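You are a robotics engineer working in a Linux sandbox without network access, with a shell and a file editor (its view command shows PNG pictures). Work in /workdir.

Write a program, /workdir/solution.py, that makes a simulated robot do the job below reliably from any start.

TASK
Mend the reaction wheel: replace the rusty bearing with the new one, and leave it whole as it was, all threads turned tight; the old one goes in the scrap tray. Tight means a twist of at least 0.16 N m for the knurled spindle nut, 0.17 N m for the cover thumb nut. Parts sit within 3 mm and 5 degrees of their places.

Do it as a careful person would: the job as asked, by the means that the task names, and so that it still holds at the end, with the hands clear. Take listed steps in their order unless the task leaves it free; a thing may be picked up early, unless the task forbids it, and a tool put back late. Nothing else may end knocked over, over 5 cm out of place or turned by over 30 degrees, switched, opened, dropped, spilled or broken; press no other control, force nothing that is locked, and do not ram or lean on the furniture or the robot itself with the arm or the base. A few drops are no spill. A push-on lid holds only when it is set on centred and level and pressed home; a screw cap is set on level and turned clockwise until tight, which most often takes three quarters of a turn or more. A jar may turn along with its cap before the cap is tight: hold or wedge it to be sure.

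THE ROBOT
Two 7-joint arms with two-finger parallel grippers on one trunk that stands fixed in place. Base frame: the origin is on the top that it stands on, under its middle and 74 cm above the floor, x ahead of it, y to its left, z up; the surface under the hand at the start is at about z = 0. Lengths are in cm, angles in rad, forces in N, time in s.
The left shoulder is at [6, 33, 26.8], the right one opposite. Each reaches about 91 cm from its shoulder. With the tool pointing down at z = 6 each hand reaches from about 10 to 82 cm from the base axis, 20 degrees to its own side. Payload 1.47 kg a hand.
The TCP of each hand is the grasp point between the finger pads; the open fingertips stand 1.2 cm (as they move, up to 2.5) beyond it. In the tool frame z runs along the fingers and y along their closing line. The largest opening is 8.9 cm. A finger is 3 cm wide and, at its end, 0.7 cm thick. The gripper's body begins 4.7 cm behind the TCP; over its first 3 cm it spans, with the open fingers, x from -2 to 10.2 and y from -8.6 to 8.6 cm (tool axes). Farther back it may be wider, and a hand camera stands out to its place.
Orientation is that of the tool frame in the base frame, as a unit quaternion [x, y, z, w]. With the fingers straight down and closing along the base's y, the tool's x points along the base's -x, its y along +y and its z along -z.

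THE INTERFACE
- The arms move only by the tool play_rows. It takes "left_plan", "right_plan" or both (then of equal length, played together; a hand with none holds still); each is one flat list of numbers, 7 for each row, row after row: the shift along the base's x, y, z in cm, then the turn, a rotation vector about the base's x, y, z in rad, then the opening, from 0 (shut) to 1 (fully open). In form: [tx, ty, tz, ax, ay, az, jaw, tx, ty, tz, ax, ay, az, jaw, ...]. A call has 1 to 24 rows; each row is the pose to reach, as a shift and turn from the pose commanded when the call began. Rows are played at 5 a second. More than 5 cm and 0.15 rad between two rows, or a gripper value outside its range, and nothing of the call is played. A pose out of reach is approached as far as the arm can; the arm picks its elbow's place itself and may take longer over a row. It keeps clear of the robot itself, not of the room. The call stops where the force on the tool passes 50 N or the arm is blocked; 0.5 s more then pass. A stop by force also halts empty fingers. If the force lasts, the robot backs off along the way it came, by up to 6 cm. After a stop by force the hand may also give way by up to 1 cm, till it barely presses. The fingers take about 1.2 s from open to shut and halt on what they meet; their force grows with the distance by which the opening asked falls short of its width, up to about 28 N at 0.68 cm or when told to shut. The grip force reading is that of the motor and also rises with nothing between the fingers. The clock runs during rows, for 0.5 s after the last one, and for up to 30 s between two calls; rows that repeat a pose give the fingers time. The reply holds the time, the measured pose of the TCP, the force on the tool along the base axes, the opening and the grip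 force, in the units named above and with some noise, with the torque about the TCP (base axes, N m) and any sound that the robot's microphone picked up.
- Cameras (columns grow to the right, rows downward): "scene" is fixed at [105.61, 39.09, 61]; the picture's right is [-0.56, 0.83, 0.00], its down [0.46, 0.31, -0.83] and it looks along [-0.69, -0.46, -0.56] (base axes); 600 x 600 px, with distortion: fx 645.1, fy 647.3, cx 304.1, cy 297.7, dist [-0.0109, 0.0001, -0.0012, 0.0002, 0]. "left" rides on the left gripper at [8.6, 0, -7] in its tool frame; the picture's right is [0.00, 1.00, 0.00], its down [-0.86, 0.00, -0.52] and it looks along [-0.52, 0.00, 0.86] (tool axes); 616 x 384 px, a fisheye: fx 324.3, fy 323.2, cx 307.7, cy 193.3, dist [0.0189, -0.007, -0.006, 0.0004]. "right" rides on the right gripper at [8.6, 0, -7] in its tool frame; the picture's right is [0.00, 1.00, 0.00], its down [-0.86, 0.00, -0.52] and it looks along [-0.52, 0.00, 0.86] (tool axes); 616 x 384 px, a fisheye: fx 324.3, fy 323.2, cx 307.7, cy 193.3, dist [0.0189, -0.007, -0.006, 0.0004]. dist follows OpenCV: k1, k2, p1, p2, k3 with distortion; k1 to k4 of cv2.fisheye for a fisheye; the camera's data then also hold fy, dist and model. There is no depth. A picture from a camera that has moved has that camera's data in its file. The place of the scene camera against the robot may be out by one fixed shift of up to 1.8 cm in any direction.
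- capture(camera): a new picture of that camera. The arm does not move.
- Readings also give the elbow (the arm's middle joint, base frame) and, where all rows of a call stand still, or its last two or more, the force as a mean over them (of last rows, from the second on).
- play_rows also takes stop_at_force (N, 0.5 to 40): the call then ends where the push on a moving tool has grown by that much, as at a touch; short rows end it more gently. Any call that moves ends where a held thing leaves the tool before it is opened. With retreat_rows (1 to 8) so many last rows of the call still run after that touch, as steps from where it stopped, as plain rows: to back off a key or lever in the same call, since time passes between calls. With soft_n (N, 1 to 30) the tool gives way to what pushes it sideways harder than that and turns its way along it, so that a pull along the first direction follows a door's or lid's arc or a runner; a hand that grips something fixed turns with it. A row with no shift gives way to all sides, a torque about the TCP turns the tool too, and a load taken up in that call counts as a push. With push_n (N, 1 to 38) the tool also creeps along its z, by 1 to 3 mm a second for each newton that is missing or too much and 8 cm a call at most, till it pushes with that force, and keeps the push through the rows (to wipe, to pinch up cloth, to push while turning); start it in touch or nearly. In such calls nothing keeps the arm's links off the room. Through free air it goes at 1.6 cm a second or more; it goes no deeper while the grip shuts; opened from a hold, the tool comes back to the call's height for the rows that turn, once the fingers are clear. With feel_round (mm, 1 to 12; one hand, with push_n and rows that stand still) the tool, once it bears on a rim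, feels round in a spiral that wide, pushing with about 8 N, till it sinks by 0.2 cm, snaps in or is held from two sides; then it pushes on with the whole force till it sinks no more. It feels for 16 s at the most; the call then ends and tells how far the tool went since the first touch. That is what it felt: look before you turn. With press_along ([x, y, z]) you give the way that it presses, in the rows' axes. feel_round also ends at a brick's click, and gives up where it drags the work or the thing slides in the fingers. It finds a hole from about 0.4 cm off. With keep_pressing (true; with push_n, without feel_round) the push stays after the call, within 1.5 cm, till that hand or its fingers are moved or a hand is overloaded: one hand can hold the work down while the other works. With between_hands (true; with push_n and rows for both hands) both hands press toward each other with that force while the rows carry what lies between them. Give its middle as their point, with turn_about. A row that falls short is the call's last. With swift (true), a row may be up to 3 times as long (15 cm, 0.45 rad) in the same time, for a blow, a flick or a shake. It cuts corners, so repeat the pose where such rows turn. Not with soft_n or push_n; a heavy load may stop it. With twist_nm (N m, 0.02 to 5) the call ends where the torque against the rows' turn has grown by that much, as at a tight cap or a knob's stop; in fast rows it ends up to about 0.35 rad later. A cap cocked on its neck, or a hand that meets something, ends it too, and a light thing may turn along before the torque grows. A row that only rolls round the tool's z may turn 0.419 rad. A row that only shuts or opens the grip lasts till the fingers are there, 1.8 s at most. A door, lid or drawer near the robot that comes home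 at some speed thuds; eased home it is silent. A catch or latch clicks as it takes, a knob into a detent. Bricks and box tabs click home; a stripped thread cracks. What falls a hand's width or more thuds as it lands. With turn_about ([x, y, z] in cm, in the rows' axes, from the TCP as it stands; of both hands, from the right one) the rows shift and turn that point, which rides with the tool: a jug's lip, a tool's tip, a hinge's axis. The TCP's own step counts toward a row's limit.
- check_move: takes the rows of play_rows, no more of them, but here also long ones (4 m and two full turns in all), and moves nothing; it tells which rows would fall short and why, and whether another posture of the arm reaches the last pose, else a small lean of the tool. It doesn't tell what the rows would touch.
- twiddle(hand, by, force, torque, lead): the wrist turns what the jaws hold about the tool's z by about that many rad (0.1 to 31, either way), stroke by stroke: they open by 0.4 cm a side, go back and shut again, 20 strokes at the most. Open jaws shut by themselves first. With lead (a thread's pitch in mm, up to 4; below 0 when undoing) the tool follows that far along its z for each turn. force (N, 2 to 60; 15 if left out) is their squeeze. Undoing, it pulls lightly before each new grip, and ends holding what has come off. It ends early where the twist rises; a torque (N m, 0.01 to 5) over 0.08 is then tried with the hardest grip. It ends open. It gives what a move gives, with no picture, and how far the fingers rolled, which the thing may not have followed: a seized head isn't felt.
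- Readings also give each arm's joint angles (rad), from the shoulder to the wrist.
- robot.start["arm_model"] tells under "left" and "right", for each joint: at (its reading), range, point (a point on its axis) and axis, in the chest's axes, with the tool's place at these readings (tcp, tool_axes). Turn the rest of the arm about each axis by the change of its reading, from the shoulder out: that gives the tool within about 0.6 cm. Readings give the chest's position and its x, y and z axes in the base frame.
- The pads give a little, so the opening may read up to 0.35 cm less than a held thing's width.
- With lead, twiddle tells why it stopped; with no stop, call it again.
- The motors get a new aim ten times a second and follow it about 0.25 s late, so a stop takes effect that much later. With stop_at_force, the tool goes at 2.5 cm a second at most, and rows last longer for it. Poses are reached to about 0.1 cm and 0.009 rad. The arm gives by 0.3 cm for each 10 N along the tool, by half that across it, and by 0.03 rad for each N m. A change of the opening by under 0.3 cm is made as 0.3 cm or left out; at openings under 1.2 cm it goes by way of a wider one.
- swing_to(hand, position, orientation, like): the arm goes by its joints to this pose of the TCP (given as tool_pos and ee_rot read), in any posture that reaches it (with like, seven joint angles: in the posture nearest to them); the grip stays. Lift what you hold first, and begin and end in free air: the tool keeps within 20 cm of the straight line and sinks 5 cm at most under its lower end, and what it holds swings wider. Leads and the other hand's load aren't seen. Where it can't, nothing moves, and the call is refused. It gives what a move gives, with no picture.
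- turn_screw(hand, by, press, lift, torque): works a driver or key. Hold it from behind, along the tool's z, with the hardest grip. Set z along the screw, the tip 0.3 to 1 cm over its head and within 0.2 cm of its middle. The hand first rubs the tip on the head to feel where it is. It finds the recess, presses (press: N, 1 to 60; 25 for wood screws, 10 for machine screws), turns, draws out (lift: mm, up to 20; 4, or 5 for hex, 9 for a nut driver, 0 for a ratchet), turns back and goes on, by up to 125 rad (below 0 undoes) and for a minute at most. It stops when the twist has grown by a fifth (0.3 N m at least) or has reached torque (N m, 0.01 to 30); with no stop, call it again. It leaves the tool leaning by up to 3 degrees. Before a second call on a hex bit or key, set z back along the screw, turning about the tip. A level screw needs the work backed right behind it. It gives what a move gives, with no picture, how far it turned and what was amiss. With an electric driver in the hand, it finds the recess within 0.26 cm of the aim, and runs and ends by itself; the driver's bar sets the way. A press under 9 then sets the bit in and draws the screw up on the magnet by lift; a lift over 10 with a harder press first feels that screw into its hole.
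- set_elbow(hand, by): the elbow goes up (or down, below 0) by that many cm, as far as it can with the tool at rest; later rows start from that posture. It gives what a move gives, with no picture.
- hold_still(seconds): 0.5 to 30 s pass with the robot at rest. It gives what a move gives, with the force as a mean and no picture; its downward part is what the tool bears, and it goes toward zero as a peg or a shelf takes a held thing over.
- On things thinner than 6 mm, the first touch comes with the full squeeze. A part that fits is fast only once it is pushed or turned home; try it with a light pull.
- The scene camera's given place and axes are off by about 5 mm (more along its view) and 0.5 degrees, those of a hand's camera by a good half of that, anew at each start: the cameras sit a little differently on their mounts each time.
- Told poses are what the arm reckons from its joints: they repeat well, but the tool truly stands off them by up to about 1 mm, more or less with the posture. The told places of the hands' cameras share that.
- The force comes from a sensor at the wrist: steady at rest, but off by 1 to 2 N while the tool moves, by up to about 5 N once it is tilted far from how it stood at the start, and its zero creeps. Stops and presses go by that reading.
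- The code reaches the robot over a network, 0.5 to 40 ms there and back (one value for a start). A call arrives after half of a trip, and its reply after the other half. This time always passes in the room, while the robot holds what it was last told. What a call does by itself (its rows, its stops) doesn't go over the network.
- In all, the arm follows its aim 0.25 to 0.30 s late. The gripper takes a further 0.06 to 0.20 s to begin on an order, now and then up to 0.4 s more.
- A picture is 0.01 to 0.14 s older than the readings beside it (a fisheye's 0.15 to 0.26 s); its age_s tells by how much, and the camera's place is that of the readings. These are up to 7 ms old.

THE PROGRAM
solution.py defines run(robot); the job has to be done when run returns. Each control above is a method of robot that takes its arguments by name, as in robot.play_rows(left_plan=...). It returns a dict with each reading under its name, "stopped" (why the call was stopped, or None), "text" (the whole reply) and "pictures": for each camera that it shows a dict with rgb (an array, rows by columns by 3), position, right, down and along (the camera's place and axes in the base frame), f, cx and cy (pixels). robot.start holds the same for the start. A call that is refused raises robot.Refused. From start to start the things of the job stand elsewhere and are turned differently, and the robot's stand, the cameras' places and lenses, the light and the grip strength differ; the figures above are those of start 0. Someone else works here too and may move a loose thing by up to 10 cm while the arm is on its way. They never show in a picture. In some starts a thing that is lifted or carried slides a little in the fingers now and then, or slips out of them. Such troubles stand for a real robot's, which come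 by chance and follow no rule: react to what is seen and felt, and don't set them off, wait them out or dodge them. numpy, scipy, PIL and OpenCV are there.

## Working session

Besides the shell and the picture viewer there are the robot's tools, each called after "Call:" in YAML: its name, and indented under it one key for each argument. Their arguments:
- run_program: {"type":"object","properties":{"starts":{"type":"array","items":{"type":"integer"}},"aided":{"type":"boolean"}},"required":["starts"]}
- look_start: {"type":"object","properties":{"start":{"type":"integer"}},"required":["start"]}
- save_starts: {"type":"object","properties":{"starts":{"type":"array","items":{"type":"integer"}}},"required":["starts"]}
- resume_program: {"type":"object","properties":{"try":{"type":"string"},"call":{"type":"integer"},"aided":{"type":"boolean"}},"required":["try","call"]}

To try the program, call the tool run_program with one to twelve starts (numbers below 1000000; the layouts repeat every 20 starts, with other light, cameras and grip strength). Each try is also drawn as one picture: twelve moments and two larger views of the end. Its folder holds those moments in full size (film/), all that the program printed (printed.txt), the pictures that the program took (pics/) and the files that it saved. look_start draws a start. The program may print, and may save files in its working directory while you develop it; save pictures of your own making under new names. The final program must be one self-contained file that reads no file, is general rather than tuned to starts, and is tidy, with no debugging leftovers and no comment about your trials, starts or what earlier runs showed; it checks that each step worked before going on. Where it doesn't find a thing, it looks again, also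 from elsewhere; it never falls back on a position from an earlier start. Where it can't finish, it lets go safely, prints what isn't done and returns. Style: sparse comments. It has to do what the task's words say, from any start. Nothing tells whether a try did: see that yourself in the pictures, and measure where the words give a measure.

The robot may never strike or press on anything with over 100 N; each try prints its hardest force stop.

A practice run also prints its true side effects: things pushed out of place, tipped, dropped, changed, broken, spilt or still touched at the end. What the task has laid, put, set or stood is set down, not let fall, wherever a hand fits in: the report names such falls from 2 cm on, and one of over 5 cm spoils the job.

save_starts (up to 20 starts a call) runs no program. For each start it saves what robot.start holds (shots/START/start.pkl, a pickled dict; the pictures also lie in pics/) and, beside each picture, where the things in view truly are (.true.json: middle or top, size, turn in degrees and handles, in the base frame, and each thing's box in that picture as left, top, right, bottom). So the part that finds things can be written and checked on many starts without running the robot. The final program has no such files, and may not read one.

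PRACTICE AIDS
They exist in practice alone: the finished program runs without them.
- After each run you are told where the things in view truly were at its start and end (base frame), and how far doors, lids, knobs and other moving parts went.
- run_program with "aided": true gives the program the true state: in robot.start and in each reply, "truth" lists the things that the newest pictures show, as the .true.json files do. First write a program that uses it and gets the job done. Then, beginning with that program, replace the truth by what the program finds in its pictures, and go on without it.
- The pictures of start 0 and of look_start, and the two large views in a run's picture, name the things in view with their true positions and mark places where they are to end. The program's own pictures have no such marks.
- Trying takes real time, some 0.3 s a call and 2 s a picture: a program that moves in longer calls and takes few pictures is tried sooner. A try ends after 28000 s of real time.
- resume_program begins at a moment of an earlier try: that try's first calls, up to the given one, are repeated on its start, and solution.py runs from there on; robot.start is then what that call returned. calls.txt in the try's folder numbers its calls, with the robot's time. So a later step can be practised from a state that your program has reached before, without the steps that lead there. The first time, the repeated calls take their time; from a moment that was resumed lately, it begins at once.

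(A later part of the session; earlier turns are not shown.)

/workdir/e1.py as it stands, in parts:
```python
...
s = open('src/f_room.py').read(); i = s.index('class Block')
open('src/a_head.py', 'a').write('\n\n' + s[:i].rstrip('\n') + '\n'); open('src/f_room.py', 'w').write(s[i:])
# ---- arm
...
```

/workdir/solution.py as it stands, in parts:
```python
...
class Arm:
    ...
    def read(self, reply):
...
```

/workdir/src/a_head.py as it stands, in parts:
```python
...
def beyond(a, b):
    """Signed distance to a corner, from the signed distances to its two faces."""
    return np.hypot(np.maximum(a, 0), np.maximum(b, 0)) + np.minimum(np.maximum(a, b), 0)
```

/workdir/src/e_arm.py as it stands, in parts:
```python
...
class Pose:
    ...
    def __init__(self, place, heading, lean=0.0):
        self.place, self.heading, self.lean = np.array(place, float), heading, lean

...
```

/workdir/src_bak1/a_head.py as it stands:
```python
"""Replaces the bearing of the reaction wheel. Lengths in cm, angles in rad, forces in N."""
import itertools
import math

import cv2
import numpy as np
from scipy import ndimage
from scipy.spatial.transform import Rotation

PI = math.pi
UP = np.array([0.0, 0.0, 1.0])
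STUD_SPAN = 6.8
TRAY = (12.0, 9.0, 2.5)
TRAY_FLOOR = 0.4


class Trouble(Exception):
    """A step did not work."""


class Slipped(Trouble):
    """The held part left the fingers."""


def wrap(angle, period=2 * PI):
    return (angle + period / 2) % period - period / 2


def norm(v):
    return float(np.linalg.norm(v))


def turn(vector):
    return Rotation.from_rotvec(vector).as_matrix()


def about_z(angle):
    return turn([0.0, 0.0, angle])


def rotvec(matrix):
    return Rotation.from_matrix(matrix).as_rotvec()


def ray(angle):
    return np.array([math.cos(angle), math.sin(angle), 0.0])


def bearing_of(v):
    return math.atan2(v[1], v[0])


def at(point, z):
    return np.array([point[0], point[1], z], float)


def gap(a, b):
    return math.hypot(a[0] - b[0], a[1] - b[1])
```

```bash
cd /workdir && sed -n 400,800p src/g_job.py; cat devwrap.py build.py
```

```text
            passing = np.linalg.norm(room.wheel + ways * share[..., None] - at(other.place, 0), axis=-1)
            score -= 3 * (passing < part.radius + other.radius + 1)
        return [at(xy, 0) for xy, _ in self.table.peaks(score, 5, 8, -20)]

    def put_aside(self, part, arms=None):
        """Lays a part on a free bit of table that the given arms can reach."""
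        self.hold(part)
        arm, load = self.arm, self.arm.load
        lean, z = load.resting()
        options = []
        for rank, spot in enumerate(self.free_spots(part, arms or {arm, self.main}, (53, 4) if lean > 0.8 else (43, 15))):
            for roll in np.arange(-1.8, 1.9, 0.3):
                pose = load.pose_for(at(spot, z), arm.azimuth(spot) + roll, lean)
                top_inward = -(pose.axes @ load.axes[:, 2]) @ ray(arm.azimuth(spot))
                options.append((0.7 * rank + 3 * top_inward, arm, pose))
        pose = self.best_pose(options, part.width + 2.2)
        spot = pose.place + pose.axes @ load.offset
        self.travel(pose.raised(5.0))
        if abs(load.lean) < 0.75:
            self.check_load()
            lean, z = load.resting()
        self.lay_down(load.pose_for(at(spot, z), pose.heading, lean), at(spot, z), 1.6)
        self.check_laid(part)

    def check_laid(self, part):
        shots, z = [self.look()], part.place[2]
        if part.tilt < 0.3:
            seen = self.sight(part, shots, part.place, 2.0)
        else:
            fit = Fit(shots, part.body, part.place, part.axes, [0.3, 0.3, 0.02, 0, 0, 0.1], (6, 4, 3, 2, 1.5))
            seen = fit.support > 0.33
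            part.rest_at(fit)
        part.place = at(part.place, z)
        if not seen:
            self.lost.add(part)

    def lay_down(self, pose, spot, spread):
        arm, part = self.arm, self.arm.load.part
        arm.go(pose.at_height(arm.pose.place[2]))
        early = arm.feel_to(pose.place[2] + 0.7, 5, 0.45)
        if early and arm.pose.place[2] > pose.place[2] + 1.1:
            arm.go(pose.raised(5.0), 2)
            self.taken_spots.append(spot)
            raise Trouble(f"something lies where the {part.name} was to go")
        if not arm.feel_to(pose.place[2] - 0.8, 3.5, 0.17):
            arm.go(pose.raised(5.0), 2)
            self.taken_spots.append(spot)
            raise Trouble(f"nothing bears the {part.name} there")
        part.place, part.axes = spot, pose.axes @ arm.load.axes
        self.let_go(spread)

    def let_go(self, spread):
        arm = self.arm
        arm.load = None
        arm.set_opening(min(arm.width + spread, Arm.OPEN))
        arm.play([arm.pose.raised(z) for z in (0.6, 2, 4, HOVER - 1, HOVER, HOVER, HOVER)])

    def hold(self, part, arms=None):
        """Gets the part into a hand, from wherever it is."""
        if self.arm.load:
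            return
        if part in self.lost:
            self.search(part)
        if part.seated and part.pitch:
            self.use(self.main)
            self.unscrew(part)
        else:
            self.pick_up(part, arms or self.arms)

    def hold_well(self, part, arm):
        """Gets the part squarely into this hand, laying it down and taking it afresh as often as that needs."""
        for _ in range(7):
            try:
                self.hold(part, [arm])
            except OutOfReach:
                self.hold(part)
            if self.arm is arm and not arm.load.askew:
                return
            self.put_aside(part, {self.arm, arm})
        raise Trouble(f"the {part.name} cannot be taken upright")

    def scrap(self, part):
        """Lays the part in the tray, with whichever hand reaches that."""
        room = self.room
        if part in self.lost and not self.arm.load:
            self.search(part)
            if room.in_tray(part.centre) and part.tilt < 0.1:
                return
        if not self.arm.load:
            self.tray_pose(self.arms, Load(part))
        self.hold_well(part, self.arm)
        arm, load = self.arm, self.arm.load
        for _ in range(4):
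            try:
                pose = self.tray_pose([arm], load)
            except OutOfReach:
                self.put_aside(part, self.arms)
                raise
            self.travel(pose.raised(HOVER + 3 * arm.in_range(pose.raised(HOVER + 3))))
            believed, believed_yaw = room.tray, room.tray_yaw
            found = spot_tray([self.look()], believed, 14)
            if not found:
                self.find_tray()
                continue
            room.tray, room.tray_yaw = found
            if gap(room.tray, believed) < 1.5 and abs(wrap(room.tray_yaw - believed_yaw, PI)) < 0.2:
                break
        else:
            raise Trouble("the tray does not stay where it is seen")
        pose = self.tray_pose([arm], load)
        self.travel(pose.raised(4.0))
        self.lay_down(pose, at(pose.place + pose.axes @ load.offset, TRAY_FLOOR), 0.9)
        self.check_tray(part, [self.look()])

    def tray_pose(self, arms, load):
        options, leans = [], (0, 0.2, 0.35, 0.5, -0.2, -0.35)
        for arm, x, y, roll, lean in itertools.product(arms, (0, -2.5, 2.5), (0, -1, 1), np.arange(-2.1, 2.2, 0.3), leans):
            spot = self.room.tray + about_z(self.room.tray_yaw) @ (x, y, TRAY_FLOOR + load.part.radius * abs(math.sin(lean)))
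            cost = 0.3 * abs(x) + abs(y) + 8 * abs(lean) + 12 * (arm is not self.main)
            options.append((cost, arm, load.pose_for(spot, arm.azimuth(spot) + roll, load.lean + lean)))
        return self.best_pose(options, load.part.width + 0.9, least=0.15)

    def check_tray(self, part, shots):
        room = self.room
        for again in (False, True):
            shots = self.views_over(room.tray, 17, (-1.2, 1.2), 64) if again else shots
            if shots:
                room.tray, room.tray_yaw = spot_tray(shots, room.tray, 14) or (room.tray, room.tray_yaw)
                if self.sight(part, shots, room.tray, 6, [TRAY_FLOOR]) and room.in_tray(part.place):
                    return
        self.lost.add(part)
        raise Trouble(f"the {part.name} is not in the tray")

    # Threads

    def over_thread(self, nut, z):
        """Goes over a nut's thread. Returns the headings between which the hand can roll there."""
        arm, site, width = self.arm, at(nut.seat, z), nut.width + 1.0
        low, high = self.free_rolls(arm, site, width)
        options = [(abs(h - (low + high) / 2), arm, Pose(site, h)) for h in np.linspace(low, high, 9)]
        middle = self.best_pose(options, width, ["wheel", STAND_BAR])
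        self.travel(middle.raised(4.0), [nut])
        low, high = self.free_rolls(arm, site, width, arm.roll - arm.roll_for(middle))
        ends = []
        for end in (low, high):
            tries = np.linspace(end, middle.heading, 6)[:-1]
            ends.append(next((h for h in tries if arm.can_follow([middle] + middle.toward(middle.rolled_to(h), swing=0.3))),
                             middle.heading))
        if ends[1] - ends[0] < 0.6:
            raise Trouble(f"no room to turn the {nut.name}")
        return ends

    def stroke(self, nut, heading, step=0.4):
        """Rows that roll the hand to a heading and follow the thread's pitch."""
        pose = self.arm.pose
        end = Pose(pose.place + nut.pitch * (heading - pose.heading) / (2 * PI) * UP, heading)
        return pose.toward(end, swing=step)

    def roll_back(self, nut, heading):
        """Opens the fingers and rolls back on the thread's axis. Returns the force reading of the free hand."""
        arm = self.arm
        pose = Pose(at(nut.seat, nut.place[2] + nut.grip), arm.pose.heading)
        rows = [pose, pose] + pose.toward(pose.rolled_to(heading), swing=0.4)
        arm.play(rows + rows[-1:] * 2, [arm.opening] + [nut.width + 0.9] * (len(rows) + 1))
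        return arm.force

    def held_down(self, rows, free_force):
        """Plays the rows with shut fingers, then pulls a little: is the nut still on its thread?"""
        pulled = rows[-1].raised(0.3)
        self.arm.play(rows + [pulled] * 4, [0] * (len(rows) + 4))
        return self.arm.force[2] - free_force[2] < -1.7

    def unscrew(self, nut):
        arm = self.arm
        self.open_hand(nut.width + 1.2)
        low, high = self.over_thread(nut, nut.place[2] + nut.grip)
        arm.play([arm.pose] + arm.pose.toward(arm.pose.rolled_to(low), swing=0.4))
        self.come_down(Pose(nut.place + nut.grip * UP, low), nut)
        free_force = arm.rest()
        for _ in range(math.ceil(80 / (high - low))):
            rows = [arm.pose] + self.stroke(nut, high)
            held = self.held_down(rows, free_force)
            self.check_grip(nut)
            nut.place = at(nut.seat, min(rows[-1].place[2] - nut.grip, nut.start_z))
            if not held and not arm.feel_to(arm.pose.place[2] + 0.8, 5, 0.2):
                nut.place = at(nut.seat, arm.place[2] - nut.grip)
                arm.load = Load(nut).note(arm, nut.place, nut.axes)
                return self.lift(nut)
            free_force = self.roll_back(nut, low)
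        raise Trouble(f"the {nut.name} does not come off")

    def feel_for_hole(self, force):
        arm = self.arm
        arm.play([arm.pose] * 2, push_n=force, feel_round=4)

    def underside(self):
        return (self.arm.place + self.arm.axes @ self.arm.load.offset)[2]

    def start_thread(self, nut):
        """Sets the held nut on its thread and turns it until it has caught. Returns the stroke's headings."""
        arm, load = self.arm, self.arm.load
        low, high = self.over_thread(nut, nut.entry_z + load.offset[2] - 1.0)
        arm.play(arm.pose.toward(arm.pose.rolled_to(high), swing=0.13) + [arm.pose.rolled_to(high)] * 2)
        self.confirm_load()
        for attempt in range(4):
            arm.settle(load.pose_for(at(nut.seat, nut.entry_z + 0.4), high))
            arm.feel_to(nut.start_z + load.offset[2] - 0.4, 3, 0.13)
            if attempt or self.underside() > nut.start_z + 0.3:
                self.feel_for_hole(6)
            if self.underside() < nut.start_z + 0.3:
                pose = Pose(arm.pose.place, arm.pose.heading)
                arm.play([pose] + pose.toward(pose.rolled_to(low), swing=0.3), push_n=4, twist_nm=0.12)
                depth = self.underside()
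                arm.go(arm.pose.raised(0.15))
                if arm.feel_to(arm.pose.place[2] + 0.8, 5, 0.12) and self.underside() < depth + 0.35:
                    nut.place, nut.seated, arm.load = at(nut.seat, min(depth, nut.start_z)), True, None
                    return low, high
            arm.go(arm.pose.at_height(nut.entry_z + load.offset[2] + 0.6), 0.7)
            arm.play(arm.pose.toward(Pose(arm.pose.place, high), swing=0.13))
        raise Trouble(f"the {nut.name} does not catch its thread")

    def screw_on(self, nut):
        arm = self.arm
        if arm.load:
            low, high = self.start_thread(nut)
        else:
            self.open_hand(nut.width + 1.2)
            low, high = self.over_thread(nut, nut.place[2] + nut.grip)
            self.come_down(Pose(at(nut.seat, nut.place[2] + nut.grip), arm.pose.heading), nut)
        down = nut.place[2] < nut.seat_z + 0.05
        for _ in range(math.ceil(80 / (high - low))):
            if down and self.tighten(nut, low, high):
                nut.place = nut.seat
                return self.let_go(1.2)
            self.roll_back(nut, high)
            arm.play([arm.pose] * 2, [0, 0])
            self.check_grip(nut)
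            down = arm.play(self.stroke(nut, low), twist_nm=0.1)
            nut.place = at(nut.seat, max(nut.place[2] - nut.pitch * (high - arm.pose.heading) / (2 * PI), nut.seat_z))
        raise Trouble(f"the {nut.name} does not get tight")

    def tighten(self, nut, low, high):
        """Turns with the hardest grip until the nut stands still under more twist than is asked for."""
        start = min((low + high) / 2 + 0.35, high)
        for twist in TIGHT_TWISTS:
            self.roll_back(nut, start)
            if self.arm.twist(min(0.7, start - low), twist, nut.pitch):
                return True
        return False

    # Putting the wheel together

    def confirm_load(self):
        """Before an insertion: a part that sits badly in the fingers is laid down to be taken afresh."""
        load = self.arm.load
        load.part.unseen = 0 if self.check_load() else load.part.unseen + 1
        if load.part.unseen == 1 or load.askew:
            self.put_aside(load.part)
            raise Trouble(f"the {load.part.name} shifted in the fingers")

    def slide_on(self, part):
        arm, load = self.arm, self.arm.load
        azimuth, above = arm.azimuth(part.seat), at(part.seat, part.entry_z + 2.0)
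        headings = azimuth + np.arange(-2.1, 2.2, 0.3)
        if part.keyed:
            headings = azimuth + wrap(load.heading_for(self.room.wheel_yaw) - azimuth, PI) + PI * np.array([-1, 0, 1])
        pose = self.best_pose([(0, arm, load.pose_for(part.seat, h)) for h in headings], part.width + 1.2, ["wheel"])
        self.travel(load.pose_for(above, pose.heading))
        self.confirm_load()
        heading = pose.heading + part.keyed * wrap(load.heading_for(self.room.wheel_yaw) - pose.heading, PI)
        for attempt in range(2):
            arm.go(load.pose_for(at(part.seat, part.entry_z + 1.2), heading))
            arm.settle(load.pose_for(at(part.seat, part.entry_z + 0.4), heading))
            for _ in range(4):
                arm.feel_to(arm.pose.place[2] - self.underside() + part.seat_z - 0.5, 4, 0.2)
                if self.underside() < part.seat_z + 0.3:
                    part.place, part.axes, part.seated = part.seat, about_z(self.room.wheel_yaw), True
                    return self.let_go(1.2)
                self.feel_for_hole(7)
            part.place = at(part.seat, self.underside())
            self.lift(part)
            self.confirm_load()
        self.put_aside(part)
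        raise Trouble(f"the {part.name} does not go down")

    def check_seat(self, part):
        """Measures the part's height on its axis."""
        for again in (False, True):
            shots = self.views_over(part.seat, part.seat_z + part.grip + HOVER + 2, (-1.2, 1.2), 66) if again else [self.look()]
            fits = [Fit(shots, part.shape, part.seat + z * UP, part.axes, [0.06, 0.06, 0.2, 0, 0, 0], (3, 2, 1.5))
                    for z in np.arange(0, part.entry_z - part.seat_z + 0.3, 0.3) if shots]
            fit = with_ears(shots, part, max((f for f in fits if f.support > 0.35), default=None,
                                             key=lambda f: f.support - 0.03 * f.place[2]))
            if fit and abs(fit.place[2] - part.seat_z) < 0.25 and part.on_axis(fit, self.room.wheel_yaw):
                return
        if fit:
            part.place, part.axes = at(part.seat, fit.place[2]), fit.axes
            self.put_aside(part)
        else:
            self.lost.add(part)
        raise Trouble(f"the {part.name} does not sit right")

    def put_on(self, part):
        if part in self.lost and not self.arm.load:
            self.search(part)
        if not part.seated:
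            self.hold_well(part, self.main)
        self.use(self.main)
        if part.pitch:
            self.screw_on(part)
        elif self.arm.load:
            self.slide_on(part)
        self.check_seat(part)

    # The whole job

    def back_off(self):
        """After trouble: gets the hand into free air, leaving a part that is stuck where it is."""
        arm = self.arm
        if arm.load and arm.pose.place[2] < 13 and arm.feel_to(13, 14, 0.4):
            self.lost.add(arm.load.part)
            arm.load.part.place, arm.load = at(arm.place, 0), None
        if not arm.load:
            self.open_hand(min(arm.width + 1.0, Arm.OPEN) if arm.opening == 0 else arm.opening)
            if arm.pose.place[2] < 13:
                arm.feel_to(13, 14, 0.5)

    def persist(self, step, part):
        for _ in range(9):
            try:
                return step(part)
            except Trouble as trouble:
                print(f"{trouble}; trying again")
                if isinstance(trouble, Slipped):
                    self.lost.add(part)
                    self.something_fell = True
                self.back_off()
        raise Trouble(f"giving up on the {part.name}")

    def steps(self):
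        off = [(f"take off the {p.name}", self.put_aside, p) for p in self.stack[:-1]]
        on = [(f"fit the {p.name}", self.put_on, p) for p in [self.new, *self.stack[-2::-1]]]
        again = [("check that the first thumb nut is still tight", self.put_on, self.thumb_nuts[1])]
        return off + [("lay the rusty bearing in the tray", self.scrap, self.old)] + on + again

    def withdraw(self):
        """Sets down what is held and takes the hand clear."""
        arm = self.arm
        for action in (self.back_off, lambda: arm.load and self.put_aside(arm.load.part),
                       lambda: arm.load and (arm.feel_to(2.4, 5, 0.4), self.let_go(1.2)),
                       lambda: self.travel(self.parked(arm))):
            try:
                action()
            except (Trouble, self.robot.Refused) as trouble:
                print(trouble)


def run(robot):
    job = Job(robot)
    steps = job.steps()
    try:
        job.survey()
        while steps:
            job.persist(*steps[0][1:])
            steps.pop(0)
    except (Trouble, robot.Refused) as trouble:
        print(f"Stopped: {trouble}. Not done: {'; '.join(name for name, _, _ in steps)}.")
    job.withdraw()
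    if not steps:
        print("The wheel is mended and the rusty bearing lies in the tray.")
# ---------------- development harness ----------------
import sys, time, pickle, traceback, os
np.set_printoptions(precision=2, suppress=True, linewidth=200)
LOG = open('log.txt', 'w', buffering=1)
def log(*a): print(*a, file=LOG)
def f2(v, n=2): return '[' + ' '.join('%.*f' % (n, x) for x in v) + ']'
JOB = [None]; SHOTS = []; TRUTH = [None]
TNAME = {'thumb nut': 'thumb nut', 'spindle nut': 'spindle nut', 'cover': 'wheel cover', 'flywheel': 'flywheel', 'new bearing': 'new bearing', 'rusty bearing': 'rusty'}
def true_of(part, near):
    c = [t for t in TRUTH[0] or [] if TNAME[part.name] in t['name'] and 'centre' in t]
    if not c: return None
    t = min(c, key=lambda t: norm(np.array(t['centre']) - near))
    return np.array(t['centre']) - part.height / 2 * UP, t['yaw'], t['tilt']
def versus(part, place):
    t = true_of(part, place)
    return 'truth -' if t is None else 'err %s yaw %s tilt %s%s' % (f2(place - t[0]), t[1], t[2], ' BAD' if norm(place - t[0]) > 0.35 else '')
class Proxy:
    def __init__(s, robot):
        s._r, s.start, s.Refused, s.n, s.t0, s.seen = robot, robot.start, robot.Refused, 0, time.time(), set()
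    def __getattr__(s, name):
        def call(**kw):
            s.n += 1
            who = '<'.join(f.name for f in traceback.extract_stack()[-2::-1] if not f.name.startswith('_') and f.name not in ('play', 'go', 'hold', 'rest', 'look', 'run', 'real_run', '_run_code', '_run_module', '_run_module_code', 'run_path', 'main', 'play_together', 'persist', '<module>', 'inner', '<genexpr>', '<listcomp>'))[:30]
            try: o = getattr(s._r, name)(**kw)
            except s.Refused as e:
                log(s.n, name, who, 'REFUSED', str(e)[:300]); raise
            if name == 'check_move':
                if 'fall short' in o['text']: log(s.n, 'check', who, o['text'][:260].replace('\n', ' '))
                return o
            hands = [h for h in ('left', 'right') if h + '_plan' in kw or h == kw.get('hand') or name == 'hold_still' and h == JOB[0].arm.name]
            opts = {k: v for k, v in kw.items() if not k.endswith('_plan') and k not in ('camera', 'hand', 'seconds')}
            for h in hands:
                R = Rotation.from_quat(o[h + '_ee_rot']).as_matrix()
                log(s.n, '%.0f' % o['time_s'], h[0], who, len(kw.get(h + '_plan', ())) // 7 or name[:4], ' '.join('%s=%s' % (k[:5], v) for k, v in opts.items()), f2(o[h + '_tool_pos']), 'h%.2f' % bearing_of(R[:, 0]),
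                    'l%.3f' % math.acos(min(1, -R[2, 2])), 'F' + f2(o.get(h + '_mean force', o[h + '_wrist_force']), 1), 'T' + f2(o[h + '_wrist_torque']), 'w%.2f' % o[h + '_grip_width'],
                    'j%.2f' % o[h + '_joint angles'][6], 'e%d' % o[h + '_elbow'][2], 'STOP ' + o['stopped'][:60] if o['stopped'] else '', 'REACH' if 'out of reach' in o['text'] else '',
                    {k: str(v)[:160] for k, v in o.items() if not k.startswith(('left', 'right', 'chest', 'stop')) and k not in ('time_s', 'truth', 'pictures', 'text')} or '')
            kind = (name, tuple(sorted(opts)), (o['stopped'] or '')[:25])
            if kind not in s.seen and name != 'capture':
                s.seen.add(kind); open('texts.txt', 'a').write('== %d %s\n%s\n' % (s.n, kind, o['text']))
            if name == 'capture':
                TRUTH[0] = o.get('truth'); h = kw['camera']; job = JOB[0]
                if h != 'scene':
                    arm = job.arms[h == 'right']; place, axes = arm.place, arm.axes
                    SHOTS.append(dict(n=s.n, k=len(SHOTS), who=who, hand=h, place=place, axes=axes, width=arm.width, mount=arm.mount.copy(), truth=TRUTH[0],
                                      load=arm.load and (arm.load.part.name, arm.load.offset.copy(), arm.load.axes.copy()),
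                                      parts=[(p.name, None if p.place is None else p.place.copy(), p.axes.copy(), p.seated) for p in job.room.parts],
                                      eye=np.array(o['pictures'][h]['position'])))
                    pickle.dump(SHOTS, open('shots.pkl', 'wb'))
                    if arm.load and TRUTH[0]: log('   held', arm.load.part.name, 'offset', f2(arm.load.offset), versus(arm.load.part, place + axes @ arm.load.offset))
            return o
        return call
def spy(cls, name, after=None, before=None):
    real = getattr(cls, name)
    def inner(self, *a, **k):
        if before: before(self, *a, **k)
        out = real(self, *a, **k)
        if after: after(self, out, *a, **k)
        return out
    setattr(cls, name, inner)
spy(Job, '__init__', lambda s, out, *a: JOB.__setitem__(0, s))
spy(Job, 'sight', lambda s, fit, part, shots, near, span, *a, **k: log('   sight', part.name, 'shot', len(SHOTS) - 1, 'span', span, *(('at', f2(fit.place), 'yaw %.1f sup %.2f n %d' % (math.degrees(fit.yaw), fit.support, fit.count), versus(part, fit.place)) if fit else ('NONE', versus(part, np.array(near, float))))))
spy(Job, 'sight_fallen', lambda s, fit, part, shots, near, span: log('   fallen', part.name, 'shot', len(SHOTS) - 1, 'n', len(shots), 'span', span, *(('at', f2(part.centre), 'tilt %.0f sup %.2f' % (math.degrees(part.tilt), fit.support), versus(part, part.centre - part.height / 2 * UP)) if fit else ('NONE', versus(part, np.array(near, float))))))
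spy(Job, 'check_laid', lambda s, out, part: log('   laid', part.name, 'LOST' * (part in s.lost), 'tilt %.0f' % math.degrees(part.tilt), versus(part, part.centre - part.height / 2 * UP)))
spy(Job, 'check_load', lambda s, ok: log('   check_load', ok, 'shot', len(SHOTS) - 1, f2(s.arm.load.offset), 'lean %.3f' % s.arm.load.lean, versus(s.arm.load.part, s.arm.place + s.arm.axes @ s.arm.load.offset)))
spy(Job, 'check_seat', lambda s, out, part: log('   seat ok', part.name, versus(part, part.seat)))
spy(Job, 'calibrate', lambda s, out, *a: log('   calibrated', s.arm.name, f2(s.arm.mount, 3), 'wheel', f2(s.room.wheel), '%.1f' % math.degrees(s.room.wheel_yaw), versus(s.cover, s.cover.seat)))
spy(Job, 'survey', lambda s, out: log('   survey tray', s.room.tray, 'new', s.new.place, 'leaflet', s.room.leaflet and (s.room.leaflet.foot, s.room.leaflet.back), 'merits', [round(s.merit(a), 2) for a in s.arms]))
def _save(s, step, part):
    log('=== STEP', step.__name__, part.name, 'call', s.robot.n, 'real %.0f cpu %.0f' % (time.time() - s.robot.t0, time.process_time()))
    r = s.robot; s.robot = None
    for a in s.arms: a.robot = None
    try: pickle.dump(_plain(s), open('state_%d.pkl' % r.n, 'wb'))
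    except Exception as e: log('no pickle', repr(e))
    s.robot = r
    for a in s.arms: a.robot = r
import io
class _P(pickle.Pickler):
    def persistent_id(self, o): return o.__name__ if isinstance(o, type) and globals().get(o.__name__) is o and o.__module__ == __name__ else None
    def reducer_override(self, o):
        if type(o).__module__ == __name__ and not isinstance(o, type) and not callable(o): return (object.__new__, (type(o),), o.__dict__)
        return NotImplemented
class _U(pickle.Unpickler):
    def persistent_load(self, name): return globals()[name]
def _plain(o):
    b = io.BytesIO(); _P(b).dump(o); return b.getvalue()
def load_state(path): return _U(io.BytesIO(pickle.load(open(path, 'rb')))).load()
spy(Job, 'persist', None, _save)
_print = print
def print(*a, **k):
    _print(*a, **k)
    if 'file' not in k: _print('!!!', *a, file=LOG)
real_run = run
def run(robot):
    p = Proxy(robot)
    try: real_run(p)
    except Exception:
        log(traceback.format_exc()); _print(traceback.format_exc()[-300:])
    log('END calls', p.n, 'real %.0f cpu %.0f' % (time.time() - p.t0, time.process_time()))
import sys,glob
mode=sys.argv[1] if len(sys.argv)>1 else 'dev'
parts=[open(f).read().strip('\n') for f in sorted(glob.glob('/workdir/src/[a-z]_*.py'))]
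text='\n\n\n'.join(parts)+'\n'
if mode!='final':
    text+='\n\n'+open('/workdir/devwrap.py').read()
    for extra in sys.argv[2:]: text+='\n\n'+open(extra).read()
open('/workdir/solution.py','w').write(text)
compile(text,'solution.py','exec'); print(mode,len(text.splitlines()),'lines')
```

```bash
cd /workdir && python3 - <<'E'
import re
p='src/a_head.py'; s=open(p).read()
s=s.replace("np.minimum(np.maximum(a, b), 0)\ndef finger_reach","np.minimum(np.maximum(a, b), 0)\n\n\ndef finger_reach")
open(p,'w').write(s)
import glob
for f in glob.glob('src/*.py'):
    s=open(f).read(); s=re.sub(r'\n{4,}','\n\n\n',s); open(f,'w').write(s)
E
python3 build.py dev; python3 -m pyflakes solution.py 2>&1 | head; cat lg.sh
```

```text
dev 2019 lines
python3.13: No module named pyflakes
#!/bin/bash
# lg.sh run from to : compact log lines
awk -v a=$2 -v b=$3 '/^[0-9]/{n=$1} n>=a&&n<=b' runs/$1/log.txt | sed -E 's/ STOP stopped in row ([0-9]+) \([a-z]+ hand\): the / STOP\1 /; s/ +/ /g; s/<[a-z_<]*//' | cut -c1-${4:-150}
```

Call:
run_program:
  starts: [7,8,13,17]
  aided: true

```text
start 7: the program ran to its end; ended at 153 s after 88 calls; force stops 0; side effects: rw nut0 is still touched; picture: runs/025_start7/film.png
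truly, at the start (base frame, cm): new bearing middle [20.0, -13.2, 0.7], turned -2.0 degrees; domed wheel cover middle [8.7, -10.5, 6.9], turned 90.0 degrees; cover thumb nut middle [8.7, -17.3, 6.6], turned 90.0 degrees; cover thumb nut middle [8.7, -3.7, 6.6], turned 90.0 degrees; scrap top [11.4, 12.7, 0.4], turned -145.0 degrees
truly, at the end (base frame, cm): new bearing middle [20.0, -13.2, 0.7], turned -2.0 degrees; domed wheel cover middle [8.7, -10.5, 6.9], turned 90.0 degrees; cover thumb nut middle [8.9, -17.2, 11.0], turned -111.0 degrees; cover thumb nut middle [8.7, -3.7, 6.6], turned 90.0 degrees; scrap top [11.4, 12.7, 0.4], turned -145.0 degrees; leaflet middle [-19.1, -4.0, 13.3], turned 83.0 degrees; scrap tray middle [11.4, 12.7, 1.3], turned -145.0 degrees
^^^^^^^^^^^^^
  File "solution.py", line 1178, in travel
    rows = self.room.route(self.arm, goal, without)
  File "solution.py", line 1140, in route
    rows += [p] * (rolling and not rows)
            ~~~~^~~~~~~~~~~~~~~~~~~~~~~~
TypeError: can't multiply sequence by non-int of type 'numpy.bool'

start 8: the program ran to its end; ended at 140 s after 83 calls; force stops 0; side effects: rw nut1 is still touched; picture: runs/025_start8/film.png
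truly, at the start (base frame, cm): new bearing middle [72.3, 11.2, 0.7], turned -71.0 degrees; domed wheel cover middle [55.5, 3.7, 6.9], turned -180.0 degrees; cover thumb nut middle [62.3, 3.7, 6.6], turned -180.0 degrees; cover thumb nut middle [48.7, 3.7, 6.6], turned -180.0 degrees; scrap top [33.2, 4.7, 0.4], turned 161.0 degrees; scrap tray middle [33.2, 4.7, 1.3], turned 161.0 degrees; leaflet middle [65.6, -19.1, 13.3], turned -164.0 degrees
truly, at the end (base frame, cm): new bearing middle [72.3, 11.2, 0.7], turned -71.0 degrees; domed wheel cover middle [55.5, 3.7, 6.9], turned 180.0 degrees; cover thumb nut middle [62.3, 3.7, 6.6], turned -180.0 degrees; cover thumb nut middle [48.7, 3.7, 10.9], turned -47.0 degrees; scrap top [33.2, 4.7, 0.4], turned 161.0 degrees; scrap tray middle [33.2, 4.7, 1.3], turned 161.0 degrees; leaflet middle [65.6, -19.1, 13.3], turned -164.0 degrees; wiring chart middle [55.5, -53.6, 13.3], turned 0.0 degrees
^^^^^^^^^^^^^
  File "solution.py", line 1178, in travel
    rows = self.room.route(self.arm, goal, without)
  File "solution.py", line 1140, in route
    rows += [p] * (rolling and not rows)
            ~~~~^~~~~~~~~~~~~~~~~~~~~~~~
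TypeError: can't multiply sequence by non-int of type 'numpy.bool'

start 13: the program ran to its end; ended at 142 s after 87 calls; force stops 0; side effects: rw nut1 is still touched; picture: runs/025_start13/film.png
truly, at the start (base frame, cm): new bearing middle [29.6, 21.5, 0.7], turned -69.0 degrees; domed wheel cover middle [22.5, 13.6, 6.9], turned -135.0 degrees; cover thumb nut middle [27.3, 18.4, 6.6], turned -135.0 degrees; cover thumb nut middle [17.7, 8.8, 6.6], turned -135.0 degrees; scrap top [9.7, -17.4, 0.4], turned -150.0 degrees; leaflet middle [44.7, -3.1, 13.3], turned -146.0 degrees; wiring chart middle [63.0, -27.0, 13.3], turned 45.0 degrees
truly, at the end (base frame, cm): new bearing middle [29.6, 21.5, 0.7], turned -69.0 degrees; domed wheel cover middle [22.5, 13.6, 6.9], turned -135.0 degrees; cover thumb nut middle [27.3, 18.4, 6.6], turned -135.0 degrees; cover thumb nut middle [17.7, 8.9, 11.0], turned -3.0 degrees; scrap top [9.7, -17.4, 0.4], turned -150.0 degrees; leaflet middle [44.7, -3.1, 13.3], turned -146.0 degrees; scrap tray middle [9.7, -17.4, 1.3], turned -150.0 degrees
^^^^^^^^^^^^^
  File "solution.py", line 1178, in travel
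    rows = self.room.route(self.arm, goal, without)
  File "solution.py", line 1140, in route
    rows += [p] * (rolling and not rows)
            ~~~~^~~~~~~~~~~~~~~~~~~~~~~~
TypeError: can't multiply sequence by non-int of type 'numpy.bool'

start 17: the program ran to its end; ended at 138 s after 83 calls; force stops 0; side effects: rw nut1 is still touched; picture: runs/025_start17/film.png
truly, at the start (base frame, cm): new bearing middle [38.5, 14.3, 0.7], turned -36.0 degrees; domed wheel cover middle [29.6, 20.6, 6.9], turned -135.0 degrees; cover thumb nut middle [34.4, 25.5, 6.6], turned -135.0 degrees; cover thumb nut middle [24.7, 15.8, 6.6], turned -135.0 degrees; scrap top [13.7, 8.2, 0.4], turned -180.0 degrees; leaflet middle [51.2, 4.6, 13.3], turned -133.0 degrees; wiring chart middle [70.1, -19.9, 13.3], turned 45.0 degrees
truly, at the end (base frame, cm): new bearing middle [38.5, 14.3, 0.7], turned -36.0 degrees; domed wheel cover middle [29.6, 20.6, 6.9], turned -135.0 degrees; cover thumb nut middle [34.4, 25.5, 6.6], turned -135.0 degrees; cover thumb nut middle [24.8, 15.8, 11.0], turned -3.0 degrees; scrap top [13.7, 8.2, 0.4], turned -180.0 degrees; scrap tray middle [13.7, 8.2, 1.3], turned -180.0 degrees; leaflet middle [51.2, 4.6, 13.3], turned -133.0 degrees
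^^^^^^^^^^^^^
  File "solution.py", line 1178, in travel
    rows = self.room.route(self.arm, goal, without)
  File "solution.py", line 1140, in route
    rows += [p] * (rolling and not rows)
            ~~~~^~~~~~~~~~~~~~~~~~~~~~~~
TypeError: can't multiply sequence by non-int of type 'numpy.bool'
```

```bash
cd /workdir && grep -n '\] \* \|EITHER \* \|solids \* \|) \* (' src/*.py | cut -c1-190
```

```text
src/b_sight.py:38:        return self.middle + self.focus * q[..., :2] * (bent / off_axis)[..., None]
src/b_sight.py:64:        line = uv[:, None] + normals[:, None] * steps[:, None]
src/b_sight.py:65:        side = normals[:, None, ::-1] * [1, -1]
src/b_sight.py:106:        for x, y, radius, bottom, top in self.solids * self.flanks:
src/b_sight.py:108:            for side in EITHER * (away > 3 * radius and top - bottom > 0.5):
src/b_sight.py:166:        normals = (shot.project(points + 0.01 * ways @ axes.T, mount) - uv)[:, ::-1] * [1, -1]
src/c_survey.py:97:        score = (rim - 0.6 * patch.mean(yellow, np.abs(out - 0.9) < 0.7)) * (patch.away(near) < span)
src/c_survey.py:160:        slid = (ink[:, np.clip(shift, 0, ink.shape[1] - 1)] * inside).reshape(-1, 2 * span + 1)
src/c_survey.py:169:            spread = ((grey * grey) @ inside - greys ** 2 / count + 0.01 * count) * (seen @ slid ** 2 - inks ** 2 / count + count)
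src/d_parts.py:42:        return self.place + self.axes[:, 2] * self.height / 2
src/d_parts.py:49:        return place + axes[:, 2] * self.height, axes * (1, -1, -1)
src/d_parts.py:53:        centre, self.axes = fit.place + fit.axes[:, 2] * self.height / 2, fit.axes
src/d_parts.py:60:        self.place = centre - self.axes[:, 2] * self.height / 2
src/d_parts.py:150:        return np.clip((tone[..., 0] - tone[..., 1]) / 0.15, 0, 1) * (1 - redness(tone) * 0.6)
src/d_parts.py:195:        score = score * np.minimum(tint / 0.5, 1) * (patch.away(near) <= span)
src/d_parts.py:218:        score = np.exp((total - 0.7) / (views + 0.3)) * (patch.away(near) <= span) * (views > 1)
src/d_parts.py:237:        rim = (along[..., None] * heights + across[..., None] * radii).argmax(-1)
src/d_parts.py:238:        points = (centres[:, None] + (heights[rim] - radii[rim] * along / across)[..., None] * ups[:, None]
src/d_parts.py:239:                  + (radii[rim] / across)[..., None] * outward)
src/d_parts.py:269:    return Fit(shots, part.body, centre - part.height / 2 * up, frame_on(up), [0.3] * 3 + [0.15] * 3,
src/e_arm.py:33:            length = norm([b[0] - a[0], max(a[0], b[0]) * (b[1] - a[1]), b[2] - a[2]])
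src/e_arm.py:35:        rows = [a + (b - a) * (i + 1) / count for i in range(count)]
src/e_arm.py:36:        return [Pose(q[:3] if pivot is None else at(pivot + q[0] * ray(q[1]), q[2]), q[3], q[4]) for q in rows]
src/e_arm.py:62:    for line in [up] * (part.tilt > 0.05) + [part.axes[:, 0]] * part.keyed:
src/e_arm.py:90:        centre, axes = (place + axes[:, 2] * self.part.height / 2 - arm.place) @ arm.axes, arm.axes.T @ axes
src/e_arm.py:91:        up = axes[:, 2] * (1, 0, 1) / norm(axes[::2, 2])
src/e_arm.py:190:            reply = self.robot.check_move(**{f"{self.name}_plan": self.plan(poses, [self.opening] * len(poses))})
src/e_arm.py:197:        openings = openings or [self.opening] * len(poses)
src/e_arm.py:229:        self.play(self.pose.toward(pose, step) + [pose] * rest)
src/e_arm.py:276:        rows = {arm: (path + path[-1:] * (count - len(path)))[i:i + 24] for arm, path in paths.items()}
src/e_arm.py:277:        reply = robot.play_rows(**{f"{arm.name}_plan": arm.plan(poses, [arm.opening] * 24) for arm, poses in rows.items()})
src/f_room.py:53:        ears = [Block(part.place, z + 0.37, 0, EAR[1], bearing_of(part.axes[:, 0]))] * part.keyed
src/f_room.py:77:            balls = np.vstack([balls, np.c_[arm.load.offset + np.array(rim) @ arm.load.axes.T, [0.4] * len(rim)]])
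src/f_room.py:116:            rows = [start] * (not legs)
src/f_room.py:119:                rows += [p] * (rolling and not rows)
src/g_job.py:199:                      [1, 1, 0.01, 0, 0, 0.1] + [0.3] * 3 + [0.005] * 3, (12, 9, 6, 4, 3, 2, 1.5))
src/g_job.py:337:        arm.play([arm.pose] * 2, [0, 0])
src/g_job.py:395:        for tall in ROBOT_BLOCKS + [room.leaflet] * bool(room.leaflet):
src/g_job.py:563:        arm.play(rows + rows[-1:] * 2, [arm.opening] + [nut.width + 0.9] * (len(rows) + 1))
src/g_job.py:569:        self.arm.play(rows + [pulled] * 4, [0] * (len(rows) + 4))
src/g_job.py:593:        arm.play([arm.pose] * 2, push_n=force, feel_round=4)
src/g_job.py:602:        arm.play(arm.pose.toward(arm.pose.rolled_to(high), swing=0.13) + [arm.pose.rolled_to(high)] * 2)
src/g_job.py:635:            arm.play([arm.pose] * 2, [0, 0])
```

```bash
cd /workdir && sed -i 's/self.place, self.heading, self.lean = np.array(place, float), heading, lean/self.place, self.heading, self.lean = np.array(place, float), float(heading), float(lean)/' src/e_arm.py && python3 build.py dev
```

```text
dev 2019 lines
```

Call:
run_program:
  starts: [7,8,13,17]
  aided: true

```text
start 7: the program ran to its end; ended at 1462 s after 813 calls; force stops 1, the hardest at 50 N; side effects: none; picture: runs/026_start7/film.png
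truly, at the start (base frame, cm): new bearing middle [20.0, -13.2, 0.7], turned -2.0 degrees; domed wheel cover middle [8.7, -10.5, 6.9], turned 90.0 degrees; cover thumb nut middle [8.7, -17.3, 6.6], turned 90.0 degrees; cover thumb nut middle [8.7, -3.7, 6.6], turned 90.0 degrees; scrap top [11.4, 12.7, 0.4], turned -145.0 degrees
truly, at the end (base frame, cm): new bearing middle [8.7, -10.5, 3.7], turned 44.0 degrees; domed wheel cover middle [8.7, -10.6, 6.9], turned 90.0 degrees; cover thumb nut middle [8.7, -17.3, 6.6], turned -161.0 degrees; cover thumb nut middle [8.7, -3.7, 6.6], turned 92.0 degrees; rusty bearing middle [11.6, 12.7, 1.1], turned 159.0 degrees; scrap top [11.4, 12.7, 0.4], turned -145.0 degrees
the right arm did not get through: stopped in row 5 (right hand): the force on the tool passed its limit at 50 N (the readings are from after the stop); the commanded pose is now the measured one; trying again
the right arm did not get through: out of reach; trying again
no way to get the hand there; trying again
the right arm did not get through: out of reach; trying again
the right arm did not get through: out of reach; trying again
the right arm did not get through: out of reach; trying again
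the right arm did not get through: out of reach; trying again
the right arm did not get through: out of reach; trying again
The wheel is mended and the rusty bearing lies in the tray.

start 8: the program ran to its end; ended at 1224 s after 932 calls; force stops 0; side effects: none; picture: runs/026_start8/film.png
truly, at the start (base frame, cm): new bearing middle [72.3, 11.2, 0.7], turned -71.0 degrees; domed wheel cover middle [55.5, 3.7, 6.9], turned -180.0 degrees; cover thumb nut middle [62.3, 3.7, 6.6], turned -180.0 degrees; cover thumb nut middle [48.7, 3.7, 6.6], turned -180.0 degrees; scrap top [33.2, 4.7, 0.4], turned 161.0 degrees; scrap tray middle [33.2, 4.7, 1.3], turned 161.0 degrees; leaflet middle [65.6, -19.1, 13.3], turned -164.0 degrees
truly, at the end (base frame, cm): new bearing middle [72.3, 11.2, 0.7], turned -71.0 degrees; brass flywheel middle [55.5, 3.7, 4.7], turned -180.0 degrees; domed wheel cover middle [27.5, -15.2, 1.7], turned 115.0 degrees; knurled spindle nut middle [112.8, -12.7, 1.4], turned -26.0 degrees; cover thumb nut middle [45.5, 19.3, 1.0], turned 176.0 degrees; cover thumb nut middle [55.6, 19.6, 1.0], turned -169.0 degrees; scrap top [33.2, 4.7, 0.4], turned 161.0 degrees; wiring chart middle [55.5, -53.6, 13.3], turned 0.0 degrees
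the spindle nut slipped out of the fingers; trying again
the spindle nut was not found; trying again
the spindle nut was not found; trying again
the spindle nut was not found; trying again
the spindle nut was not found; trying again
the spindle nut was not found; trying again
the spindle nut was not found; trying again
the spindle nut was not found; trying again
the spindle nut was not found; trying again
Stopped: giving up on the spindle nut. Not done: take off the spindle nut; take off the flywheel; lay the rusty bearing in the tray; fit the new bearing; fit the flywheel; fit the spindle nut; fit the cover; fit the thumb nut; fit the thumb nut; check that the first thumb nut is still tight.

start 13: the program ran to its end; ended at 414 s after 396 calls; force stops 0; side effects: none; picture: runs/026_start13/film.png
truly, at the start (base frame, cm): new bearing middle [29.6, 21.5, 0.7], turned -69.0 degrees; domed wheel cover middle [22.5, 13.6, 6.9], turned -135.0 degrees; cover thumb nut middle [27.3, 18.4, 6.6], turned -135.0 degrees; cover thumb nut middle [17.7, 8.8, 6.6], turned -135.0 degrees; scrap top [9.7, -17.4, 0.4], turned -150.0 degrees; leaflet middle [44.7, -3.1, 13.3], turned -146.0 degrees; wiring chart middle [63.0, -27.0, 13.3], turned 45.0 degrees
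truly, at the end (base frame, cm): new bearing middle [29.6, 21.5, 0.7], turned -69.0 degrees; brass flywheel middle [22.6, 13.6, 4.7], turned -135.0 degrees; domed wheel cover middle [48.0, 35.7, 1.7], turned 3.0 degrees; knurled spindle nut middle [28.4, 50.2, 0.8], turned -48.0 degrees; cover thumb nut middle [33.1, 41.7, 1.0], turned -90.0 degrees; cover thumb nut middle [40.1, 21.2, 1.0], turned -100.0 degrees; scrap top [9.7, -17.4, 0.4], turned -150.0 degrees
no way to get the hand there; trying again
no way to get the hand there; trying again
no way to get the hand there; trying again
no way to get the hand there; trying again
no way to get the hand there; trying again
no way to get the hand there; trying again
no way to get the hand there; trying again
no way to get the hand there; trying again
no way to get the hand there; trying again
Stopped: giving up on the flywheel. Not done: take off the flywheel; lay the rusty bearing in the tray; fit the new bearing; fit the flywheel; fit the spindle nut; fit the cover; fit the thumb nut; fit the thumb nut; check that the first thumb nut is still tight.
no way to get the hand there

start 17: the program ran to its end; ended at 1037 s after 549 calls; force stops 0; side effects: none; picture: runs/026_start17/film.png
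truly, at the start (base frame, cm): new bearing middle [38.5, 14.3, 0.7], turned -36.0 degrees; domed wheel cover middle [29.6, 20.6, 6.9], turned -135.0 degrees; cover thumb nut middle [34.4, 25.5, 6.6], turned -135.0 degrees; cover thumb nut middle [24.7, 15.8, 6.6], turned -135.0 degrees; scrap top [13.7, 8.2, 0.4], turned -180.0 degrees; leaflet middle [51.2, 4.6, 13.3], turned -133.0 degrees; wiring chart middle [70.1, -19.9, 13.3], turned 45.0 degrees
truly, at the end (base frame, cm): domed wheel cover middle [29.6, 20.6, 6.9], turned -135.0 degrees; cover thumb nut middle [34.4, 25.5, 6.6], turned -40.0 degrees; cover thumb nut middle [24.7, 15.8, 6.6], turned -31.0 degrees; rusty bearing middle [14.0, 8.2, 1.1], turned 162.0 degrees; scrap top [13.7, 8.2, 0.4], turned -180.0 degrees
the fingers missed the new bearing; trying again
The wheel is mended and the rusty bearing lies in the tray.
```

```bash
cd /workdir; grep -n 'STEP\|!!!' runs/026_start8/log.txt | head; grep -B14 -A12 -m1 '!!!' runs/026_start8/log.txt | cut -c1-220
```

```text
38:=== STEP put_aside thumb nut call 54 real 60 cpu 10
76:=== STEP put_aside thumb nut call 95 real 134 cpu 11
114:=== STEP put_aside cover call 136 real 212 cpu 12
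134:=== STEP put_aside spindle nut call 157 real 232 cpu 13
163:!!! the spindle nut slipped out of the fingers; trying again
219:!!! the spindle nut was not found; trying again
298:!!! the spindle nut was not found; trying again
361:!!! the spindle nut was not found; trying again
423:!!! the spindle nut was not found; trying again
477:!!! the spindle nut was not found; trying again
176 322 l roll_back<unscrew<put_aside 17  [55.58 3.76 9.26] h-2.94 l0.003 F[0.3 0.2 0.2] T[-0.02 0.03 0.01] w3.64 j-2.36 e50   
177 326 l held_down<unscrew<put_aside 18  [55.61 3.72 9.43] h2.07 l0.004 F[3.5 -1.7 -3.4] T[-0.08 -0.02 -0.02] w2.80 j2.25 e47   
178 331 l roll_back<unscrew<put_aside 17  [55.60 3.76 9.42] h-2.94 l0.003 F[0.0 0.0 0.3] T[-0.01 0.01 0.01] w3.67 j-2.36 e49   
179 336 l held_down<unscrew<put_aside 18  [55.60 3.71 9.57] h2.07 l0.003 F[2.4 -1.2 -2.3] T[-0.03 -0.11 0.03] w2.77 j2.25 e47   
180 340 l roll_back<unscrew<put_aside 17  [55.55 3.70 9.53] h-2.93 l0.006 F[0.1 0.0 0.7] T[-0.04 0.05 0.01] w3.64 j-2.36 e50   
181 344 l held_down<unscrew<put_aside 18  [55.57 3.73 9.67] h2.07 l0.002 F[3.9 -1.0 -4.8] T[-0.08 -0.08 -0.01] w2.77 j2.26 e47   
182 349 l roll_back<unscrew<put_aside 17  [55.59 3.74 9.67] h-2.94 l0.007 F[-0.0 0.1 0.3] T[-0.01 0.04 0.00] w3.67 j-2.35 e50   
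183 353 l held_down<unscrew<put_aside 18  [55.62 3.69 9.77] h2.07 l0.004 F[3.4 -1.5 -5.1] T[-0.06 -0.09 -0.02] w2.77 j2.27 e48   
184 358 l roll_back<unscrew<put_aside 17  [55.61 3.70 9.78] h-2.94 l0.004 F[0.0 0.1 0.2] T[-0.04 0.01 0.00] w3.67 j-2.36 e50   
185 362 l held_down<unscrew<put_aside 18  [55.58 3.75 10.15] h2.06 l0.006 F[0.2 0.0 -0.2] T[-0.02 0.01 0.00] w2.77 j2.26 e48   
186 364 l feel_to<unscrew<put_aside 4 stop_=5 [55.56 3.77 10.96] h2.06 l0.006 F[0.1 0.1 -0.2] T[-0.03 0.02 0.00] w2.77 j2.27 e48   
187 365 l feel_to<lift<unscrew<put_aside 3 stop_=14 [55.55 3.78 12.01] h2.06 l0.006 F[-0.2 0.2 -0.3] T[-0.02 -0.01 0.00] w2.77 j2.28 e48   
188 366 l lift<unscrew<put_aside 1  [55.55 3.74 13.53] h2.06 l0.006 F[-0.2 0.4 -0.2] T[-0.06 -0.02 0.01] w2.77 j2.29 e49   
191 367 l travel<put_aside 22  [57.96 10.82 13.58] h1.36 l0.008 F[0.1 0.2 0.0] T[-0.03 0.03 -0.02] w0.00 j1.51 e50 STOP stopped in row 6 (left hand): the held thing left the tool;   
!!! the spindle nut slipped out of the fingers; trying again
192 369 l set_opening<open_hand<back_off 1  [57.99 10.86 13.57] h1.36 l0.006 F[0.1 0.1 0.3] T[-0.01 0.02 0.00] w1.01 j1.52 e50   
193 371 l set_opening<open_hand<search<p 1  [57.99 10.86 13.57] h1.36 l0.006 F[0.1 0.0 0.2] T[-0.03 0.01 -0.02] w8.88 j1.52 e50   
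195 373 l travel<views_over<search<put_a 7  [57.94 10.85 18.01] h1.50 l0.004 F[0.1 0.2 0.1] T[-0.03 0.04 -0.01] w8.88 j1.68 e51   
196 374 l views_over<search<put_aside hold  [57.94 10.84 18.01] h1.50 l0.004 F[0.2 0.1 0.1] T[-0.02 0.04 0.00] w8.88 j1.68 e51   
199 376 l travel<views_over<search<put_a 8  [57.95 10.83 18.04] h-0.40 l0.003 F[-0.0 0.1 0.2] T[0.01 0.01 0.00] w8.88 j-0.12 e52   
200 377 l views_over<search<put_aside hold  [57.95 10.82 18.03] h-0.40 l0.003 F[-0.0 0.0 0.2] T[0.00 0.00 0.00] w8.88 j-0.12 e52   
203 379 l travel<views_over<search<put_a 8  [57.96 10.83 18.03] h-2.30 l0.004 F[-0.1 0.0 0.2] T[-0.03 0.01 -0.01] w8.88 j-1.95 e52   
204 380 l views_over<search<put_aside hold  [57.96 10.82 18.03] h-2.30 l0.003 F[0.0 0.2 0.2] T[-0.03 0.01 -0.01] w8.88 j-1.94 e52   
   sight spindle nut shot 24 span 0.4 NONE err [-57.22 16.40 5.60] yaw -26.0 tilt 90 BAD
   fallen spindle nut shot 24 n 3 span 16 NONE err [-54.84 23.52 -0.65] yaw -26.0 tilt 90 BAD
   sight spindle nut shot 24 span 16 NONE err [-54.84 23.52 -0.65] yaw -26.0 tilt 90 BAD
207 386 l travel<views_over<search<put_a 7  [55.61 11.81 28.00] h-2.30 l0.003 F[-0.3 0.3 0.2] T[-0.02 0.01 0.00] w8.88 j-1.92 e54   
```

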